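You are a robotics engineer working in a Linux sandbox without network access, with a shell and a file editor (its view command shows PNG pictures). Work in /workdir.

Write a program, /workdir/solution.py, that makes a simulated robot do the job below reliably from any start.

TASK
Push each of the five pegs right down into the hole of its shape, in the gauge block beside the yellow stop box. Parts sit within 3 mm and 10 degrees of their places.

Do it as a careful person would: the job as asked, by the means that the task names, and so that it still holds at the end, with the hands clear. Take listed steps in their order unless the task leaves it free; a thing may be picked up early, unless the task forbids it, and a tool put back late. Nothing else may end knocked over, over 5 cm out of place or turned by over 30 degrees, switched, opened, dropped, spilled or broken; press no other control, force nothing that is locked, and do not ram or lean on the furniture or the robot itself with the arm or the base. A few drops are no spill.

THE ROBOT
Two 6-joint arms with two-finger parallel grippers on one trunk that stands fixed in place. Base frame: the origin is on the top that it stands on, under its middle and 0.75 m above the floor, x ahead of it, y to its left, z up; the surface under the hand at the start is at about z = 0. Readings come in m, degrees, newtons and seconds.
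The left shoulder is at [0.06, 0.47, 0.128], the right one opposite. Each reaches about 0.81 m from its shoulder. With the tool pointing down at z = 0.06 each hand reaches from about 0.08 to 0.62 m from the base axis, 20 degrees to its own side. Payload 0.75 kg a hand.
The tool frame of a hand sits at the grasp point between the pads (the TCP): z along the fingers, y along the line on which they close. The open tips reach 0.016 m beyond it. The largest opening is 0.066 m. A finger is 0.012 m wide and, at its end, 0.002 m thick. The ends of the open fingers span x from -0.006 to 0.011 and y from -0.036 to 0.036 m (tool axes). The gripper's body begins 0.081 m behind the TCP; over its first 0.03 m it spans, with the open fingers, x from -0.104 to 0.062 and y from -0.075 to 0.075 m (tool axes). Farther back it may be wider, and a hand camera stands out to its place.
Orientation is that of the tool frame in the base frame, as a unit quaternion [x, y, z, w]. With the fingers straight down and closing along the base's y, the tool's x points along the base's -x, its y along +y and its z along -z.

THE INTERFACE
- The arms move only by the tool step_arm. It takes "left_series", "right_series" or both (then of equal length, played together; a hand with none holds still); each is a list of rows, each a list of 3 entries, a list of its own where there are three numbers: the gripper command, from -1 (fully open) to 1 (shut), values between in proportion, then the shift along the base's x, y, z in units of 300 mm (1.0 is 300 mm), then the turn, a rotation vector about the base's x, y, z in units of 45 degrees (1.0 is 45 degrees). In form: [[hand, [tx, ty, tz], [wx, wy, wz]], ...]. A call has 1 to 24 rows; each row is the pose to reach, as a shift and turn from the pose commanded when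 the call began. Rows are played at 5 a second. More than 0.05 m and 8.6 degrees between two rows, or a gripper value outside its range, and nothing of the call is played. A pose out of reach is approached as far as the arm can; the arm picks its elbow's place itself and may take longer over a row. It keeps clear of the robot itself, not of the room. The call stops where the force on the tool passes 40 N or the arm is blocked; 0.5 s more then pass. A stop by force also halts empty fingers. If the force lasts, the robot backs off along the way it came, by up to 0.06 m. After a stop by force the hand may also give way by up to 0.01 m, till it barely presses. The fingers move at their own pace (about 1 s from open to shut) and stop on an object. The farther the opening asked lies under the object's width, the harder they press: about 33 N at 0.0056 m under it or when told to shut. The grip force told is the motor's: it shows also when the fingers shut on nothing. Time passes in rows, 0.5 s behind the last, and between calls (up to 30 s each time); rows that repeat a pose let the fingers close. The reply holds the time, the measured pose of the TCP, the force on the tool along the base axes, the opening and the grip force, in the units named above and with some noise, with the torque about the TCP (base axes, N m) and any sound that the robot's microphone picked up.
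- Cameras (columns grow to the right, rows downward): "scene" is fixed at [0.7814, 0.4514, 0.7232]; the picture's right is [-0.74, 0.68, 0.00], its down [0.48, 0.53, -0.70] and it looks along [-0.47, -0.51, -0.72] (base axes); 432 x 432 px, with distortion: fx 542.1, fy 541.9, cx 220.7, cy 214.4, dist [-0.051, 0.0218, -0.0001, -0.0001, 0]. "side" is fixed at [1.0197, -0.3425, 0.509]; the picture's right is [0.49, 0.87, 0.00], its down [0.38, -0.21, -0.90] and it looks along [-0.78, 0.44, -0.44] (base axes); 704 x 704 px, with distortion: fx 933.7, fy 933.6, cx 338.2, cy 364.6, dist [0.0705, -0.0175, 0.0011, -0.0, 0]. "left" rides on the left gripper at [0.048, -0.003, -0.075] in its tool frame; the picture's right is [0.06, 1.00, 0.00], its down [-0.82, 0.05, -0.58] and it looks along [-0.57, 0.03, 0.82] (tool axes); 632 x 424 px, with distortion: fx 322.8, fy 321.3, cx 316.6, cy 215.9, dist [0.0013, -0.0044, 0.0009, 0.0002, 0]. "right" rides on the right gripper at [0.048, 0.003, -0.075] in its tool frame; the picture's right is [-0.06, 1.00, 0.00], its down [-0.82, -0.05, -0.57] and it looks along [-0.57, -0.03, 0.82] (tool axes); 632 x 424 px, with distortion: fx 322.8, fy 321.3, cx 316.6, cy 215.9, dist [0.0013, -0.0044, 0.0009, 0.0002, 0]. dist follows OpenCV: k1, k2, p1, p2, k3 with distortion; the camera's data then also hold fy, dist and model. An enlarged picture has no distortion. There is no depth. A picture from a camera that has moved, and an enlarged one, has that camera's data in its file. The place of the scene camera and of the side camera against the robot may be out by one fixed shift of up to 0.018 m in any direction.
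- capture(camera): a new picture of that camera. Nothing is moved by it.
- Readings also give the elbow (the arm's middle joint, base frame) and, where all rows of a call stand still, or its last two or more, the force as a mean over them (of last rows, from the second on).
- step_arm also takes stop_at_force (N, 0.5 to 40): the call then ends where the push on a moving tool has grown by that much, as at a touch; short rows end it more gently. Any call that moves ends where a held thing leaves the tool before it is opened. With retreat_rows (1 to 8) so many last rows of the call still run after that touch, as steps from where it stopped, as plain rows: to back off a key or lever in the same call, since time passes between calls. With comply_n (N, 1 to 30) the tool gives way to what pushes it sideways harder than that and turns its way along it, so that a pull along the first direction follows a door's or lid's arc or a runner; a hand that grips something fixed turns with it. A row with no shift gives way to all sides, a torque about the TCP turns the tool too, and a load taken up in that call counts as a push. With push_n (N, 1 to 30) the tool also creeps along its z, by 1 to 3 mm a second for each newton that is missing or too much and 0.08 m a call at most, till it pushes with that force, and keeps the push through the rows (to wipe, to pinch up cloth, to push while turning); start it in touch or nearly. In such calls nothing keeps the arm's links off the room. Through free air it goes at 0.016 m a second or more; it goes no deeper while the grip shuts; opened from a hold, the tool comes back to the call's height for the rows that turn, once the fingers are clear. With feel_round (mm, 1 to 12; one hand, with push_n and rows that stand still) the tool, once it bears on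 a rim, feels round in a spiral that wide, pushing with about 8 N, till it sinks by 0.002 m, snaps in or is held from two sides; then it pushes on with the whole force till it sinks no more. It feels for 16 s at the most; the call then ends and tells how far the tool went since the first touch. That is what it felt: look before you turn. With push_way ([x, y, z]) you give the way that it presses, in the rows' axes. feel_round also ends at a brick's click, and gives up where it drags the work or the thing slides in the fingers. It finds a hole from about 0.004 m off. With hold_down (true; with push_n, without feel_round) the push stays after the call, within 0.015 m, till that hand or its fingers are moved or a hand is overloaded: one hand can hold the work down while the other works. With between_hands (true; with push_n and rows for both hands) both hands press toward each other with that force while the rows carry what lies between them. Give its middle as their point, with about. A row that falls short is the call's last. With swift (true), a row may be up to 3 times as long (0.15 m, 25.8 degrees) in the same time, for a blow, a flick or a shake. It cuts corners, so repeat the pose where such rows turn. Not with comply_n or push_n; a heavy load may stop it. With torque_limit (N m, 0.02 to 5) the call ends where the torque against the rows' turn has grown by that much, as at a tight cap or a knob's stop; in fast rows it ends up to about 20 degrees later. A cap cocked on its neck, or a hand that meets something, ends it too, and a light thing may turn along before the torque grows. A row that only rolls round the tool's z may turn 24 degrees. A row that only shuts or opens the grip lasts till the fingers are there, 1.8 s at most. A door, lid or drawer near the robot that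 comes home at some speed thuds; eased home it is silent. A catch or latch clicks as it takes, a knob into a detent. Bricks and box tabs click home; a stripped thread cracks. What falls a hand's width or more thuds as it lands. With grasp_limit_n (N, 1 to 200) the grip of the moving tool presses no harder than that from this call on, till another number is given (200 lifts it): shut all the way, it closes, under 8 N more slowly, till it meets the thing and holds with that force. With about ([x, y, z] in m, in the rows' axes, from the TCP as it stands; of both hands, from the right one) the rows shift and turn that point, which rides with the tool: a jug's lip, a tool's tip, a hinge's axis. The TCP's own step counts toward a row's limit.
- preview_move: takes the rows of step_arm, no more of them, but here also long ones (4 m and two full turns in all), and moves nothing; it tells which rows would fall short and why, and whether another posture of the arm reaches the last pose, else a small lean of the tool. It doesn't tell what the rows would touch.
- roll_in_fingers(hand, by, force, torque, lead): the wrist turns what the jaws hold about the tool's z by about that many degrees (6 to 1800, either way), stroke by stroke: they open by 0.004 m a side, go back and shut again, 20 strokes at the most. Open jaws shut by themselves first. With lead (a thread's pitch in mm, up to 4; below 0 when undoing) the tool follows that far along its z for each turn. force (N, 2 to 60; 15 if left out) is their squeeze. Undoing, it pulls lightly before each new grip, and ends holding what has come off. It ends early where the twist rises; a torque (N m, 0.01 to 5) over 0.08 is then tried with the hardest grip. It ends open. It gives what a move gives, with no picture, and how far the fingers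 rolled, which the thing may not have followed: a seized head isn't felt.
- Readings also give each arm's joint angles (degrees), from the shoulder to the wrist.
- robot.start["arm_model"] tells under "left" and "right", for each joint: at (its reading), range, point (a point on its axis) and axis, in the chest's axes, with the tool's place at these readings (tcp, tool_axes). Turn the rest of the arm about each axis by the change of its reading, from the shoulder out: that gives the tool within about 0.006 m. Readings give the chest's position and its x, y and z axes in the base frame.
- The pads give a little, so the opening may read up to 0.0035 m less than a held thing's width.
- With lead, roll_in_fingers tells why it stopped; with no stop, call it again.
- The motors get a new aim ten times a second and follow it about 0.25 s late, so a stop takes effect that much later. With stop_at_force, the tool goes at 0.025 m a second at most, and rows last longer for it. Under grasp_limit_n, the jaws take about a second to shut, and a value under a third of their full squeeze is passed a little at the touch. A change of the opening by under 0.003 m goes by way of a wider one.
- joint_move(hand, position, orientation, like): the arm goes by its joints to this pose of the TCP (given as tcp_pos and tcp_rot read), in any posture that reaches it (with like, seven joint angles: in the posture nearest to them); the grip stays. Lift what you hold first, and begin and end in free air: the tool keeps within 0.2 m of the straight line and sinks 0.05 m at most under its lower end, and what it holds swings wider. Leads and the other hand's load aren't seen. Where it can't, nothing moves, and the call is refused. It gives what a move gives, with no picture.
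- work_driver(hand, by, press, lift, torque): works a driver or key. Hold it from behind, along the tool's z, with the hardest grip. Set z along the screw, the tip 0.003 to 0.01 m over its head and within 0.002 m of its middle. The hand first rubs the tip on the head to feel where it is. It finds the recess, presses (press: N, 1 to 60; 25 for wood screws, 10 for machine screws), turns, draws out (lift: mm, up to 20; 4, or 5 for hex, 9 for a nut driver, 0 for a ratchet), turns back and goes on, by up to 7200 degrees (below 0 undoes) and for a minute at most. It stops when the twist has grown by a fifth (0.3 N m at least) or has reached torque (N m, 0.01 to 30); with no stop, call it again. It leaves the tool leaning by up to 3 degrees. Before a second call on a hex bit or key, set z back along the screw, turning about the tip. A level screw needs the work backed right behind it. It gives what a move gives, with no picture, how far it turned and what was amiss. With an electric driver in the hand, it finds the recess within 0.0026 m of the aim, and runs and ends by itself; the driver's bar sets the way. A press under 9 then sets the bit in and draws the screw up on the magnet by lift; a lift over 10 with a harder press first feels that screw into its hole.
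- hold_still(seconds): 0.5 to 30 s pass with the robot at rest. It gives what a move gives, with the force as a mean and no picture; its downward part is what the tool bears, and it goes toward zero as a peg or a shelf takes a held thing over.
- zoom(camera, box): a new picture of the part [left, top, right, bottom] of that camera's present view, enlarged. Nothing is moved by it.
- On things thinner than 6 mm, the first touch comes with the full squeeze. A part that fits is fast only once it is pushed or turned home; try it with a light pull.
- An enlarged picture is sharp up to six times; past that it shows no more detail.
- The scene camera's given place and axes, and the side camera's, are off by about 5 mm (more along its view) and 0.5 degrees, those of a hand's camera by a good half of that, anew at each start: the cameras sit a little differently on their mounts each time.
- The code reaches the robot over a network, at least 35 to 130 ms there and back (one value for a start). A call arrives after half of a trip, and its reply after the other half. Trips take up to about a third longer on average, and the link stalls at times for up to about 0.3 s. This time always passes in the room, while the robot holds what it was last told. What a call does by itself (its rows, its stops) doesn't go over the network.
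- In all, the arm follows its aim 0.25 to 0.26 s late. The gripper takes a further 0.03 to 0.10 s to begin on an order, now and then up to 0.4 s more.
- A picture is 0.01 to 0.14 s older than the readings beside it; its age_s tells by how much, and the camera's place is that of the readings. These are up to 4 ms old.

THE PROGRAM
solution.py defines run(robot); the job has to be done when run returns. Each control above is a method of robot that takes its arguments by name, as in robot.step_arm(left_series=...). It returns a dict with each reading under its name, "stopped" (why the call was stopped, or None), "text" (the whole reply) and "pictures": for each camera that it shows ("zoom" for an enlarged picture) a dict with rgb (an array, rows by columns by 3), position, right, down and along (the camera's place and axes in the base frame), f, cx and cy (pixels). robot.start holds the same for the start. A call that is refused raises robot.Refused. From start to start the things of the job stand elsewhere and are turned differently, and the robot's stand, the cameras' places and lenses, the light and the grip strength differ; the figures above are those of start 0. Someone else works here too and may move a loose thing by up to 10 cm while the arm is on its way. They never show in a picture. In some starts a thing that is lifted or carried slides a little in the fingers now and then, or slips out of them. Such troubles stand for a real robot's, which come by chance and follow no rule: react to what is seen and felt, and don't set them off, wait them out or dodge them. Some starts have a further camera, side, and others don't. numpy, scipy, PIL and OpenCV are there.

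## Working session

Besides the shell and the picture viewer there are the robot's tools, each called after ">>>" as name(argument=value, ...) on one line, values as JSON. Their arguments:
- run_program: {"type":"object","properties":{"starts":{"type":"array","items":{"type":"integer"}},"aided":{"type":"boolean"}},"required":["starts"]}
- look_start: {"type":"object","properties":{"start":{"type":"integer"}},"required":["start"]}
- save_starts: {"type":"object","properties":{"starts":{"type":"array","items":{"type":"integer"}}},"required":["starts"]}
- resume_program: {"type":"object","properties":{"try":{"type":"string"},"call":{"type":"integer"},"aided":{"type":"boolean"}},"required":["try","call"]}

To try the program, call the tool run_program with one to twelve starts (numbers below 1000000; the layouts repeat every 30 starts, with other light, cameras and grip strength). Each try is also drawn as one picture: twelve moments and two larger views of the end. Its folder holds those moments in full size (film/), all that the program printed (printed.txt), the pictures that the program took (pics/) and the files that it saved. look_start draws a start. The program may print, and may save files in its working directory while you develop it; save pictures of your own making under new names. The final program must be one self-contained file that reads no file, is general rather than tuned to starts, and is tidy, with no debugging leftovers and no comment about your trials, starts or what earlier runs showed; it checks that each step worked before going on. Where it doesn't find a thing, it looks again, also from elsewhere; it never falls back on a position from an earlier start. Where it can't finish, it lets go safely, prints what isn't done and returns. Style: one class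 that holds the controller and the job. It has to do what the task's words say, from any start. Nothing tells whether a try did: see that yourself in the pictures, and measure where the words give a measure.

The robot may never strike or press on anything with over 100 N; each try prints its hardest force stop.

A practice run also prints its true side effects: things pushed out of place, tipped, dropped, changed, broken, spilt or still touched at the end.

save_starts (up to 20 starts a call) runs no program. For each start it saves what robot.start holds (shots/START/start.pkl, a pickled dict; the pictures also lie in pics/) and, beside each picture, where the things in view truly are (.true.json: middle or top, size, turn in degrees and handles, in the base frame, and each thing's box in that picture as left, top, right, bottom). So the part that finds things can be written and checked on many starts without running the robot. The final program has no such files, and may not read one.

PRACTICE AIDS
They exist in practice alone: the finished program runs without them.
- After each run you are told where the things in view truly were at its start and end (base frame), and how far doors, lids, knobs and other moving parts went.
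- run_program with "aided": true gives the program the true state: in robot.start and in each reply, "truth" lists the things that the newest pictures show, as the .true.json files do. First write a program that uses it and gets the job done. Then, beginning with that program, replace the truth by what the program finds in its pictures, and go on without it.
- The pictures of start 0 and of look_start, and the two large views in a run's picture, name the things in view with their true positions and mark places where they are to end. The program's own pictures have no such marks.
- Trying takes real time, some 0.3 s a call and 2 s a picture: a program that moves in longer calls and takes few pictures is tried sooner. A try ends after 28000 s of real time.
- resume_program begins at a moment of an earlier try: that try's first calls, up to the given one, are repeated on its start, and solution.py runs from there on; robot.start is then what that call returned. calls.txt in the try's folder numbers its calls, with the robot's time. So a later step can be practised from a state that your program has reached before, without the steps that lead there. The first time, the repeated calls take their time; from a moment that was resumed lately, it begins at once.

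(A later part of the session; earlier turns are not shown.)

```bash
cd /workdir && cat src/job3.py
```

```text
    # ------------------------------------------------------------ planning

    def holes(self, peg):
        """The peg's poses at the mouth of its hole, one for each way it fits."""
        return spun(self.block.frame @ peg.kind.hole, np.arange(peg.kind.symmetry) * 360 / peg.kind.symmetry)

    def effort(self, arm, *stages):
        """The most strain over some stages of a move, each an array of tool poses; a forearm near the trunk adds."""
        q = self.posture(arm, np.array(stages))
        _, elbow, wrist, _ = forward(arm.shoulder, q)
        room = norm(np.linspace(elbow, wrist, 8)[..., :2]).min(0)
        return (strain(q) + np.maximum(0, 24 - room / (5 * MM)) ** 2).max(0)

    @staticmethod
    def grasp_options(peg, frame, table, most_lift=6 * MM):
        """The table's grasps and their costs for a peg so placed; on a lying peg they are lifted off the ground."""
        grasps, tools = Record(**vars(table), costs=((table.tilts - 15 * DEG) / (25 * DEG)) ** 2), frame @ table.frames
        if is_lying(frame):
            floor = carry(frame, peg.shape.corners)[:, 2].min()
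            lows = [finger_points(tool, opened(width))[:, 2].min() for tool, width in zip(tools, grasps.widths)]
            lifts = np.maximum(0, floor + 1 * MM - np.array(lows))
            grasps.frames = inv(frame) @ shifted(tools, np.outer(lifts, UP))
            grasps.costs = ((np.arcsin(np.abs(tools[:, 2, 1])) / (8 * DEG)) ** 2
                            + (np.arccos(-tools[:, 2, 2]) / (30 * DEG)) ** 2 + 200 * (lifts > most_lift))
        for failed in peg.tried:
            grasps.costs = grasps.costs + 4 * (norm(gap(tools, failed)[:, 3:]) < 25 * DEG)
        return grasps

    def best_move(self, peg, start, goals, onward, grasps, arms, limit=40):
        """The cheapest arm, grasp and goal for a peg at start (None if it is held); onward is each goal's own cost."""
        best, tables, taking, obstacles = None, [], {}, self.obstacles(peg)

        def crowding_at(frame, g, narrower=0):
            opening = opened(grasps.widths[g]) - narrower
            return 0 if frame is None else crowding(obstacles, frame @ grasps.frames[g], opening, is_lying(frame))

        for arm in arms:
            takes = grasps.costs.copy()
            if start is not None:
                tools = start @ grasps.frames
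                takes += self.effort(arm, tools, shifted(tools, UP * 20 * MM), approach(tools))
            usable = np.flatnonzero(takes < limit)
            tables.append(np.full((len(goals), len(takes)), np.inf))
            if len(usable):
                tools = goals[:, None] @ grasps.frames[usable]
                puts = self.effort(arm, shifted(tools, -UP * 5 * MM), shifted(tools, UP * 25 * MM))
                tables[-1][:, usable] = takes[usable] + puts + onward[:, None]
        tables = np.array(tables)
        for index in np.argsort(tables, axis=None)[:3000]:
            side, goal, g = np.unravel_index(index, tables.shape)
            cost = tables[side, goal, g]
            if cost >= limit:
                break
            if g not in taking:
                taking[g] = crowding_at(start, g)
            if cost + taking[g] < limit:
                cost += taking[g] + crowding_at(goals[goal], g, 8 * MM)
                if cost < limit:
                    limit = cost
                    best = Record(cost=cost, arm=arms[side], start=start, goal=goals[goal], grasp=grasps.frames[g],
                                  width=grasps.widths[g], flaw=grasps.flaws[g], to_hole=False)
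        return best

    def free_places(self, peg, count):
        """Level places with much room around them and nothing lying on them, where a peg can be stood."""
        obstacles = [body for body in self.obstacles(peg) if body.shape is not PLATE and body.shape is not POLE]
        corners = np.vstack([carry(body.frame, skin(body.shape, 30 * MM)) for body in obstacles])
        view, places = self.overview, []
        patch = np.vstack([ring(radius * MM, np.arange(0, 360, 12)) for radius in range(5, 35, 5)])
        for x, y in product(np.arange(0.2, 0.56, 0.03), np.arange(-0.22, 0.12, 0.03)):
            levels = {round(self.ground(np.r_[[x, y] + offset, 0]), 3) for offset in ring(30 * MM, (0, 90, 180, 270))}
            if len(levels) == 1 and levels <= {0, PLATE_TOP}:
                colours = sample(view.image, project(view, at_height(patch + [x, y], *levels))[None])[0]
                litter = np.mean(norm(colours - np.median(colours, 0)) > 0.15)
                room = min(norm(corners[:, :2] - [x, y]).min(), 0.12)
                places.append((room - 0.1 * norm([x - 0.4, y]) - 0.5 * litter, x, y, *levels))
        chosen = []
        for _, *place in sorted(places, reverse=True):
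            if all(norm(np.subtract(place, other)) > 0.08 for other in chosen):
                chosen.append(place)
        return np.vstack([spun(pose(place), np.arange(0, 360, 20)) for place in chosen[:count]])

    def plan(self, peg, choices, arms, to_hole=True):
        """A move to the hole, or else to a free place from which a better grasp is to be had; None if there is neither.

        choices: pairs of the peg's pose (None if it is held) and the grasps open there.
        """
        seats = shifted(self.holes(peg), -UP * 12 * MM)

        def cheapest(choices, arms, goals, onward, flaw_limit, limit):
            moves = [self.best_move(peg, start, goals, onward, Record(**{
                **vars(grasps), "costs": grasps.costs + grasps.flaws.clip(max=flaw_limit)}), arms, limit)
                     for start, grasps in choices]
            return best_of(moves)

        def to_seat(choices, arms):
            return cheapest(choices, arms, seats, np.zeros(len(seats)), np.inf, 50)

        direct = to_seat(choices, arms) if to_hole else None
        if direct:
            direct.to_hole = True
            if direct.cost < 8 + 8 * peg.moves:
                return direct
        stands = self.free_places(peg, 5)
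        upright = self.grasp_options(peg, stands[0], peg.grasps)
        onward = [to_seat([(stand, upright)], self.arms) for stand in stands]
        onward = np.array([move.cost + 2 if move else 60 for move in onward])
        return cheapest(choices, arms, stands, onward, 3, direct.cost if direct else 120) or direct

    def plan_pickup(self, peg):
        """How to take a loose peg: by its sides or, if it lies and that is better, by its ends."""
        starts = [peg.frame, peg.frame @ END_FOR_END] if is_lying(peg.frame) else [peg.frame]
        moves = [self.plan(peg, [(start, self.grasp_options(peg, start, peg.grasps)) for start in starts], self.arms)]
        if is_lying(peg.frame):
            moves.append(self.best_move(peg, peg.frame, peg.frame[None], np.array([HAND_OVER_COST]),
                                        self.grasp_options(peg, peg.frame, end_grasps()), self.arms, 120))
        return best_of(moves)

    def plan_drag(self, peg):
        """How to slide a lying peg by its sides to a pose in which its ends are free."""
        obstacles, middle = self.obstacles(peg), middle_of(peg.frame)
        ends = self.grasp_options(peg, peg.frame, end_grasps())
        from_above = ends.frames[np.argsort(ends.costs)[:2]]
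        shifts = np.vstack([[0, 0], *(ring(radius, np.arange(8) * 45) for radius in (6, 12, 25, 45))])
        slides, costs = [], []
        for shift, angle in product(at_height(shifts * MM, 0), np.arange(-90, 91, 15) * DEG):
            way = [pose(middle + share * shift, turn(2, share * angle)) @ pose(-middle) for share in (0.3, 0.65, 1)]
            rooms = [clearance(carry(slide @ peg.frame, peg.shape.corners) + UP * 5 * MM, obstacles) for slide in way]
            freed = min(crowding(obstacles, tool, FULL_OPENING, True) for tool in way[-1] @ peg.frame @ from_above)
            slides.append(way[-1])
            costs.append(norm(shift) / (15 * MM) + abs(angle) + (4 - np.array(rooms) / MM).clip(0).sum() + 3 * freed)
        pinches = Record(**{**vars(peg.grasps), "widths": peg.grasps.widths - 6 * MM})
        return best_of(self.best_move(peg, start, np.array(slides) @ start, np.array(costs),
                                      self.grasp_options(peg, start, pinches, 12 * MM), self.arms, 120)
                       for start in (peg.frame, peg.frame @ END_FOR_END))

    def plan_carry(self, arm, to_hole=True):
        grasp = Record(frames=inv(arm.held)[None], widths=[arm.hold_width], costs=np.zeros(1),
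                       flaws=np.array([arm.hold_flaw]))
        return self.plan(arm.peg, [(None, grasp)], [arm], to_hole)

    # ------------------------------------------------------------ handling

    def take(self, peg, move, squeeze=FULL_SQUEEZE):
        """Close in on a peg under the hand's camera and grip it."""
        if move is None:
            raise RuntimeError(f"no hand can take the {peg.name} peg")
        arm, peg.frame, goal = move.arm, move.start, move.start @ move.grasp
        peg.tried.append(goal)
        if not self.other(arm).peg:
            self.park(self.other(arm))
        self.travel(arm, self.posture(arm, approach(goal)))
        self.sight_peg(arm, peg, 30 * MM)
        arm.opening = opened(move.width)
        self.settle(arm, backed(goal, 32 * MM), 2 * MM)
        self.sight_peg(arm, peg, 8 * MM)
        self.settle(arm, backed(goal, 28 * MM), 1.5 * MM)
        self.settle(arm, goal, 1.5 * MM)
        self.sight_peg(arm, peg, 6 * MM)
        self.settle(arm, goal, 1.2 * MM)
        self.grip(arm, 0, squeeze)
        if not max(5 * MM, move.width - 9 * MM) < arm.width < move.width + 9 * MM:
            self.grip(arm, opened(move.width))
            raise RuntimeError(f"the fingers missed the {peg.name} peg")
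        arm.peg, arm.held, arm.hold_width, arm.hold_flaw = peg, inv(self.tool(arm)) @ peg.frame, arm.width, move.flaw

    def fetch(self, peg):
        """Grip a peg, and lift it unless it stands in its hole."""
        if is_lying(peg.frame):
            self.inspect(peg)
        move = self.plan_pickup(peg)
        cost = move.cost if move else np.inf
        if is_lying(peg.frame) and cost > 45 and (slide := self.plan_drag(peg)) and slide.cost + 25 < cost:
            return self.drag(peg, slide)
        self.take(peg, move)
        peg.home = peg.frame
        if peg.depth < ENTERED:
            peg.depth = 0
            self.rise(move.arm, 60 * MM)
        self.sight_load(move.arm)
        peg.tried.clear()

    def drag(self, peg, move):
        """Pinch a lying peg that cannot be lifted where it is, and slide it along the ground."""
        self.take(peg, move, LIGHT_SQUEEZE)
        self.glide(move.arm, move.goal @ move.grasp, step=5 * MM, free=False)
        self.let_go(move.arm)

    def hand_over(self, giver):
        """Hold a peg that is gripped by its ends upright between the arms, and take it with the other hand."""
        peg, taker = giver.peg, self.other(giver)
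        self.park(taker)
        self.travel(giver, self.posture(giver, meeting_pose(np.sign(giver.shoulder[1]))))
        if (self.tool(giver) @ giver.held)[2, 2] < 0:
            giver.held = giver.held @ END_FOR_END
        self.sight_load(giver)
        grasps, hand = self.grasp_options(peg, peg.frame, peg.grasps), hand_bodies(self.tool(giver), giver.width)
        grasps.costs = grasps.costs + [crowding(hand, tool, width)
                                       for tool, width in zip(peg.frame @ grasps.frames, grasps.widths)]
        peg.doubted = True
        self.take(peg, self.plan(peg, [(peg.frame, grasps)], [taker]))
        giver.peg = None
        peg.tried.clear()
        self.grip(giver, FULL_OPENING)
        self.glide(giver, backed(self.tool(giver), 60 * MM), free=False)
        self.park(giver)

    def check_load(self, arm):
        peg = arm.peg
        if peg and arm.width < min(arm.hold_width - 5 * MM, 8 * MM):
            peg.frame, arm.peg = self.tool(arm) @ arm.held, None
            raise RuntimeError(f"the {peg.name} peg slipped out of the fingers")

    def let_go(self, arm):
        """Ease the push, open a little and draw the hand back along the fingers."""
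        self.move(arm, [arm.q], push=1)
        arm.peg.frame, arm.peg = self.tool(arm) @ arm.held, None
        self.grip(arm, arm.width + 10 * MM)
        self.glide(arm, shifted(backed(self.tool(arm), 45 * MM), UP * 10 * MM), free=False)
        self.grip(arm, FULL_OPENING)

    def stand(self, arm, place):
        """Set the held peg upright at a free place."""
        self.park(self.other(arm))
        self.travel(arm, self.posture(arm, shifted(place, UP * 40 * MM) @ inv(arm.held)))
        self.sight_load(arm)
        self.settle(arm, shifted(place, UP * 12 * MM) @ inv(arm.held), 1.5 * MM)
        self.glide(arm, shifted(place, -UP * 8 * MM) @ inv(arm.held), step=4 * MM, free=False)
        arm.peg.moves += 1
        self.let_go(arm)

    def coax(self, arm, goal, radius):
        """Circle and twist the held peg about a pose, so that the walls of the hole lead it."""
        steps = np.zeros((10, 6))
        steps[:9, :2] = ring(radius, np.arange(9) * 45)
        steps[:9, 5] = 1.5 * DEG * radius / MM * np.sin(np.arange(9) * np.pi / 2)
        self.move(arm, self.posture(arm, nudged(goal, steps) @ inv(arm.held)), free=False)

    def insert(self, arm, hole):
        """Line the held peg up over its hole and put it in."""
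        peg, inside = arm.peg, shifted(hole, -UP * 7 * MM)

        def over(height):
            return shifted(hole, UP * height) @ inv(arm.held)

        self.travel(arm, self.posture(arm, over(45 * MM)))
        self.check_load(arm)
        watcher = self.watcher(arm, hole)
        self.sight_hole(arm, hole, watcher)
        self.settle(arm, over(14 * MM), 2 * MM)
        self.sight_hole(arm, hole, watcher)
        for _ in range(3):
            self.settle(arm, over(4 * MM), 1 * MM)
            self.sight_hole(arm, hole, watcher)
            if norm(gap(peg.frame, shifted(hole, UP * 4 * MM)) / slack(1, 1.6, rise=3)) > 0.9:
                self.settle(arm, over(3 * MM), 0.8 * MM)
            self.glide(arm, inside @ inv(arm.held), step=2.5 * MM, free=False)
            for radius in (1 * MM, 1.8 * MM, None):
                self.sight_hole(arm, hole, watcher)
                if peg.depth > ENTERED:
                    return self.push_home(arm, hole, watcher)
                if radius:
                    self.coax(arm, inside, radius)
        raise RuntimeError(f"the {peg.name} peg does not enter its hole")

    def push_home(self, arm, hole, watcher):
        """Push a peg that has entered right down and let it go; a second look from outside follows in the survey."""
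        peg, seat = arm.peg, shifted(hole, -UP * (HOLE_DEPTH + 2 * MM))
        for force in (6, 11):
            self.glide(arm, seat @ inv(arm.held), step=3 * MM, push=force + min(peg.failures, 6))
            self.sight_hole(arm, hole, watcher)
            if peg.depth > SEATED + 0.5 * MM:
                return self.let_go(arm)
            if force == 6:
                self.coax(arm, shifted(hole, -UP * (peg.depth + 5 * MM)), 1 * MM)
        if peg.depth < SEATED - 4 * MM:
            raise RuntimeError(f"the {peg.name} peg does not go right down")
        peg.failures += 1
        self.let_go(arm)

    def deliver(self, arm):
        """Take the held peg to its hole, or to a place or a hand where it can be gripped anew."""
        peg = arm.peg
        if peg.depth > ENTERED:
            hole = min(self.holes(peg), key=lambda hole: norm(gap(hole, peg.frame)[3:]))
            return self.push_home(arm, hole, self.watcher(arm, hole))
        if arm.hold_width > PEG_LENGTH - 10 * MM:
            return self.hand_over(arm)
        self.sight_load(arm)
        move = self.plan_carry(arm)
        if move is None:
            raise RuntimeError(f"the {peg.name} peg cannot be brought to its hole")
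        if move.to_hole:
            self.insert(arm, shifted(move.goal, UP * 12 * MM))
        else:
            self.stand(arm, move.goal)

    def retreat(self, arm):
        """Draw a hand back into free air, with the peg that it may hold."""
        if arm.peg:
            self.grip(arm, 0)
            with suppress(RuntimeError):
                self.check_load(arm)
        tool = self.tool(arm)
        if arm.peg:
            arm.hold_flaw += 5
            arm.peg.depth = 0
            self.rise(arm, max(10 * MM, BLOCK_TOP + 45 * MM - (tool @ arm.held)[2, 3]), free=False)
        elif tool[2, 3] < 0.12 or norm(tool[:3, 3] - self.tool(self.other(arm))[:3, 3]) < 60 * MM:
            self.glide(arm, shifted(backed(tool, 40 * MM), UP * 15 * MM), free=False)
        if not arm.peg:
            arm.opening = FULL_OPENING

    # ------------------------------------------------------------ the job

    def survey(self):
        """With both hands out of the way, see where everything is."""
        self.park_both()
        self.find_block()
        for camera in self.fixed:
            if not camera.calibrated:
                self.calibrate(camera)
        self.find_fixtures()
        for arm in self.arms:
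            if not arm.calibrated:
                self.calibrate(arm)
                self.park(arm)
        for peg in self.pegs:
            hole = (self.block.frame @ peg.kind.hole)[:3, 3]
            near_hole = peg.depth > 0 or peg.frame is not None and norm(peg.frame[:3, 3] - hole) < 40 * MM
            if not (near_hole and self.check_seat(peg)) and peg.failures < MOST_FAILURES:
                self.find_peg(peg)
                peg.failures += 3 * (peg.frame is None)
        self.park_both()

    def next_peg(self):
        """Of the pegs still worth trying, the one for the farthest hole; those that gave trouble come later."""
        pending = [peg for peg in self.pegs if peg.depth < SEATED and peg.failures < MOST_FAILURES]
        return min(pending, default=None, key=lambda peg: (
            peg.failures // 3, -norm((self.block.frame @ peg.kind.hole)[:3, 3] - self.arms[0].shoulder)))

    def holder(self):
        return next((arm for arm in self.arms if arm.peg), None)

    def attempt(self, step, *arguments):
        """Run a step; if it fails, tell why and get both hands free."""
        try:
            step(*arguments)
            return True
        except self.troubles as trouble:
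            print(f"Trouble: {trouble}")
        for arm in sorted(self.arms, key=lambda arm: arm.peg is not None):
            for _ in range(2):
                with suppress(*self.troubles):
                    self.retreat(arm)
                    break
        return False

    def put_down(self, arm):
        move = self.plan_carry(arm, to_hole=False)
        self.stand(arm, move.goal if move else arm.peg.home)

    def run(self):
        for arm in self.arms:
            self.attempt(self.jump, arm, arm.rest)
        failed_surveys = 0
        for _ in range(MOST_STEPS):
            arm = self.holder()
            if arm:
                peg = arm.peg
                peg.failures += not self.attempt(self.deliver if peg.failures < MOST_FAILURES else self.put_down, arm)
            elif not self.attempt(self.survey):
                failed_surveys += 1
            elif peg := self.next_peg():
                peg.failures += peg.frame is None or not self.attempt(self.fetch, peg)
            else:
                break
            if failed_surveys > 3:
                break
        if self.holder():
            self.attempt(self.put_down, self.holder())
        if not self.attempt(self.park_both):
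            self.attempt(self.park_both)
        undone = [peg.name for peg in self.pegs if peg.depth < SEATED]
        print(f"Not pushed right down: the {', '.join(undone)} peg(s)." if undone else "All five pegs are right down.")


def run(robot):
    PegJob(robot).run()
```

```bash
cd /workdir && cat src/geo.py src/shapes.py
```

```text
"""Push the five pegs into the holes of the gauge block.

Models of the parts are fitted to the edges in enlarged pictures. The fixed camera gives the layout,
the hand cameras correct the arms' readings, and the joints are aimed past their friction.
"""
from contextlib import suppress
from itertools import product
from types import SimpleNamespace as Record

import cv2
import numpy as np
from scipy.spatial import ConvexHull
from scipy.spatial.transform import Rotation

DEG = np.pi / 180
MM = 1e-3
UP = np.array([0.0, 0.0, 1.0])
HANDS = ("left", "right")


# ---------------------------------------------------------------- rigid motions

def turn(axis, angle):
    """Rotation matrices about the x, y or z axis (0, 1, 2), for one angle or many."""
    angle = np.asarray(angle, float)
    i, j = (axis + 1) % 3, (axis + 2) % 3
    rot = np.zeros(angle.shape + (3, 3))
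    rot[..., axis, axis] = 1
    rot[..., i, i] = rot[..., j, j] = np.cos(angle)
    rot[..., j, i] = np.sin(angle)
    rot[..., i, j] = -np.sin(angle)
    return rot


def pose(position=(0, 0, 0), rot=np.eye(3)):
    """Homogeneous transforms from positions and rotation matrices."""
    position, rot = np.asarray(position, float), np.asarray(rot)
    out = np.zeros(np.broadcast_shapes(position.shape[:-1], rot.shape[:-2]) + (4, 4))
    out[..., :3, :3], out[..., :3, 3], out[..., 3, 3] = rot, position, 1
    return out


def inv(frame):
    return np.linalg.inv(frame)


def carry(frame, points):
    return np.asarray(points) @ frame[:3, :3].T + frame[:3, 3]


def shifted(frame, by):
    out = frame.copy()
    out[..., :3, 3] += by
    return out


def nudged(frame, step):
    """Frames shifted by step[:3] and turned about their origins by step[3:] (outer axes)."""
    rot = Rotation.from_rotvec(step[..., 3:].reshape(-1, 3)).as_matrix().reshape(step.shape[:-1] + (3, 3))
    return pose(frame[..., :3, 3] + step[..., :3], rot @ frame[..., :3, :3])


def gap(frame, origin):
    """The step that nudges origin onto frame."""
    rot = frame[..., :3, :3] @ np.swapaxes(origin[..., :3, :3], -1, -2)
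    return np.concatenate([frame[..., :3, 3] - origin[..., :3, 3], Rotation.from_matrix(rot).as_rotvec()], -1)


def spun(frame, degrees, axis=2):
    """The frame turned about one of its own axes, by each of the angles."""
    return frame @ pose(rot=turn(axis, np.multiply(degrees, DEG)))


def slack(shift, turning, rise=None, tipping=None):
    """Six standard deviations of a pose, from millimetres and degrees."""
    rise, tipping = shift if rise is None else rise, turning if tipping is None else tipping
    return np.r_[np.array([shift, shift, rise]) * MM, np.array([tipping, tipping, turning]) * DEG]


def backed(tool, distance):
    return tool @ pose([0, 0, -distance])


def around(point, width, height):
    """The corners of a box reaching so far to each side of a point, and so far up and down."""
    return np.asarray(point) + np.array(list(product((-1, 1), repeat=3))) * [width, width, height]


def norm(vectors):
    return np.linalg.norm(vectors, axis=-1)


def unit(vectors):
    return vectors / np.maximum(norm(vectors), 1e-12)[..., None]


def wrap(angle, period=2 * np.pi):
    return (angle + period / 2) % period - period / 2


def heading_of(vector):
    return np.arctan2(vector[1], vector[0])


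def yaw_of(frame):
    return np.arctan2(frame[1, 0] - frame[0, 1], frame[0, 0] + frame[1, 1])


def tool_rot(heading, tilt):
    """Fingers tilted from straight down toward the heading; the camera is behind them."""
    return turn(2, heading) @ turn(1, np.pi - np.asarray(tilt))


# ---------------------------------------------------------------- arm kinematics
# Joints: waist heading, upper arm from vertical, elbow bend, forearm roll, wrist bend, tool roll.

UPPER_ARM, FOREARM, WRIST = 0.30594, 0.300, 0.19975
MOVING_JOINTS = [0, 1, 3, 4, 5, 6]
JOINT_ZERO = np.array([0, 11.23, -11.24, 0, 0, 0]) * DEG
JOINT_LOW = np.array([-150, -60, 7, -165, 8, -170]) * DEG
JOINT_HIGH = np.array([150, 79, 150, 165, 123, 170]) * DEG
JOINT_STIFFNESS = np.array([130, 130, 300, 35, 190, 12.0])
JOINT_LAG = np.array([[0.17, 2.4, 0.6, 0.15, 0.45, 0.3], [-0.15, 0.4, -0.15, -0.15, -0.05, -0.25]]) * DEG


def forward(shoulder, q):
    """Tool pose, elbow, wrist and the six joint axes for one posture or many."""
    q = np.asarray(q)
    waist = turn(2, q[..., 0])
    upper = waist @ turn(1, q[..., 1])
    fore = upper @ turn(1, q[..., 2])
    hand = fore @ turn(2, q[..., 3]) @ turn(1, q[..., 4])
    elbow = shoulder + UPPER_ARM * upper[..., 2]
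    wrist = elbow + FOREARM * fore[..., 2]
    tool = pose(wrist + WRIST * hand[..., 2], hand @ turn(2, q[..., 5]))
    axes = np.stack([waist[..., 2], waist[..., 1], waist[..., 1], fore[..., 2], hand[..., 1], hand[..., 2]], -2)
    return tool, elbow, wrist, axes


def jacobian(shoulder, q):
    tool, elbow, wrist, axes = forward(shoulder, q)
    pivots = np.stack(np.broadcast_arrays(shoulder, shoulder, elbow, wrist, wrist, wrist), -2)
    levers = tool[..., None, :3, 3] - pivots
    return np.swapaxes(np.concatenate([np.cross(axes, levers), axes], -1), -1, -2)


def inverse(shoulder, tool):
    """Elbow-up postures for one tool pose or many; the arm stops just short of full stretch."""
    reach = tool[..., :3, 3] - WRIST * tool[..., :3, 2] - shoulder
    cosine = (norm(reach) ** 2 - UPPER_ARM ** 2 - FOREARM ** 2) / (2 * UPPER_ARM * FOREARM)
    bend = np.arccos(np.clip(cosine, -1, np.cos(6 * DEG)))
    waist = np.arctan2(reach[..., 1], reach[..., 0])
    upper = (np.arctan2(norm(reach[..., :2]), reach[..., 2])
             - np.arctan2(FOREARM * np.sin(bend), UPPER_ARM + FOREARM * np.cos(bend)))
    m = np.swapaxes(turn(2, waist) @ turn(1, upper + bend), -1, -2) @ tool[..., :3, :3]
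    return np.stack([waist, upper, bend, np.arctan2(m[..., 1, 2], m[..., 0, 2]),
                     np.arccos(np.clip(m[..., 2, 2], -1, 1)), np.arctan2(m[..., 2, 1], -m[..., 2, 0])], -1)


def within_limits(q):
    return np.all((q >= JOINT_LOW) & (q <= JOINT_HIGH), axis=-1)


def strain(q):
    """A cost that grows toward full stretch, a straight wrist and the joints' stops."""
    spare = (UPPER_ARM + FOREARM) * (1 - np.cos(q[..., 2] / 2))
    near_stop = np.minimum(q - JOINT_LOW, JOINT_HIGH - q)[..., [0, 1, 3, 4, 5]]
    cost = (np.maximum(0, 5 - spare / (5.5 * MM)) ** 2 + (q[..., 3] / 2) ** 2 + (q[..., 5] / 3) ** 2
            + (np.maximum(0, 2.5 - near_stop / (6 * DEG)) ** 2).sum(-1))
    return np.where(within_limits(q), cost, np.inf)


def error_basis(shoulder, q):
    """How offsets of the joints and of the arm's foot show at the tool."""
    joints = jacobian(shoulder, q) * np.array([1, 1, 1.5, 2.5, 2.5, 2.5]) * DEG
    return np.concatenate([joints, np.broadcast_to(np.diag(slack(8, 0.7)), joints.shape)], -1)


def nearness(q, others):
    """How far the part of a pose error that the basis does not explain carries between postures."""
    apart = norm((q[..., None, :] - others) * [1, 1, 1, 0.5, 0.5, 0.3])
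    return 0.85 * np.exp(-0.5 * (apart / (30 * DEG)) ** 2) + 0.15 * np.exp(-apart / (10 * DEG))


# ---------------------------------------------------------------- shapes

def ring(radius, degrees):
    return radius * np.c_[np.cos(np.multiply(degrees, DEG)), np.sin(np.multiply(degrees, DEG))]


def cut_rectangle(length, width, cut):
    x, y = length / 2, width / 2
    half = np.array([[x, cut - y], [x, y - cut], [x - cut, y], [cut - x, y]])
    return np.vstack([half, -half])


def side_normals(outline):
    return unit(np.roll(outline, -1, 0) - outline) @ [[0, -1], [1, 0]]


def widened(outline, by):
    after = side_normals(outline)
    before = np.roll(after, 1, 0)
    return outline + by * (before + after) / (1 + (before * after).sum(1))[:, None]


def at_height(outline, z):
    return np.c_[outline, np.full(len(outline), z)]


def hull(corners):
    """A convex solid: its corners, and its faces as rows of outward normal and offset."""
    return Record(corners=corners, faces=np.unique(ConvexHull(corners).equations.round(7), axis=0))


def slab(outline, bottom, top):
    return hull(np.vstack([at_height(outline, bottom), at_height(outline, top)]))


def box(x, y, z):
    return hull(np.array(list(product(x, y, z))) * MM)


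def skin(shape, spacing):
    """Points spread over the surface of a convex solid."""
    points = []
    for a, b, c in shape.corners[ConvexHull(shape.corners).simplices]:
        n = int(max(norm(b - a), norm(c - a), norm(c - b)) / spacing * 1.5) + 1
        points += [a + (b - a) * i / n + (c - a) * j / n for i in range(n + 1) for j in range(n + 1 - i)]
    points = np.vstack([shape.corners, points])
    return np.vstack([shape.corners, points[np.unique(np.floor(points / spacing), axis=0, return_index=True)[1]]])


def clearance(points, bodies):
    """The least distance from the points to the table and the bodies; far ones count as 50 mm."""
    least = min(points[:, 2].min(), 50 * MM)
    for body in bodies:
        corners = carry(body.frame, body.shape.corners)
        near = points[np.all((points > corners.min(0) - max(least, 0)) & (points < corners.max(0) + max(least, 0)), 1)]
        if len(near):
            faces = body.shape.faces
            least = min(least, (carry(inv(body.frame), near) @ faces[:, :3].T + faces[:, 3]).max(1).min())
    return least


def edge_points(starts, ends, first, second, inside, spacing=1.5 * MM):
    """Along straight edges: point, direction, the normals of both faces, and a point inside the part."""
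    rows = []
    for a, b, m, n in zip(*np.broadcast_arrays(starts, ends, first, second)):
        count = max(1, round(norm(b - a) / spacing))
        rows += [[a + (b - a) * (k + 0.5) / count, unit(b - a), m, n, inside] for k in range(count)]
    return np.array(rows)


def loop_points(outline, z, *rest):
    corners = at_height(outline, z)
    return edge_points(corners, np.roll(corners, -1, 0), *rest)


def bar_edges(shape, spacing):
    """The top and the foot of a slab."""
    outline, (bottom, top) = shape.corners[:len(shape.corners) // 2, :2], shape.corners[[0, -1], 2]
    sides, middle = at_height(side_normals(outline), 0), shape.corners.mean(0)
    return np.vstack([loop_points(outline, top, UP, sides, middle, spacing),
                      loop_points(outline, bottom, sides, -UP, middle, spacing)])


def peg_shape(outline, length, bevel):
    """A prism standing on its origin, bevelled at both ends."""
    sides, middle = at_height(side_normals(outline), 0), UP * length / 2
    face, low, high = widened(outline, -bevel), at_height(outline, bevel), at_height(outline, length - bevel)
    shape = hull(np.vstack([at_height(face, 0), low, high, at_height(face, length)]))
    edges = [edge_points(low, high, sides, np.roll(sides, 1, 0), middle, 2 * MM)]
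    for end, inner, out in ((0, bevel, -UP), (length, length - bevel, UP)):
        slopes = unit(sides + out)
        edges += [loop_points(face, end, out, slopes, middle), loop_points(outline, inner, slopes, sides, middle)]
    shape.edges = np.vstack(edges)
    return shape


def block_shape(outline, height, holes, chamfer):
    """A block hanging from its origin, with the two rims of each chamfered hole."""
    shape = slab(outline, -height, 0)
    rims = [loop_points(outline, 0, UP, UP, UP * 0, 6 * MM)]
    for hole in holes:
        slopes, middle = unit(UP - at_height(side_normals(hole), 0)), np.r_[hole.mean(0), 0]
        rims += [loop_points(widened(hole, chamfer), 0, UP, -UP, middle),
                 loop_points(hole, -1.25 * chamfer, slopes, slopes, middle)]
    shape.edges = np.vstack(rims)
    return shape
```

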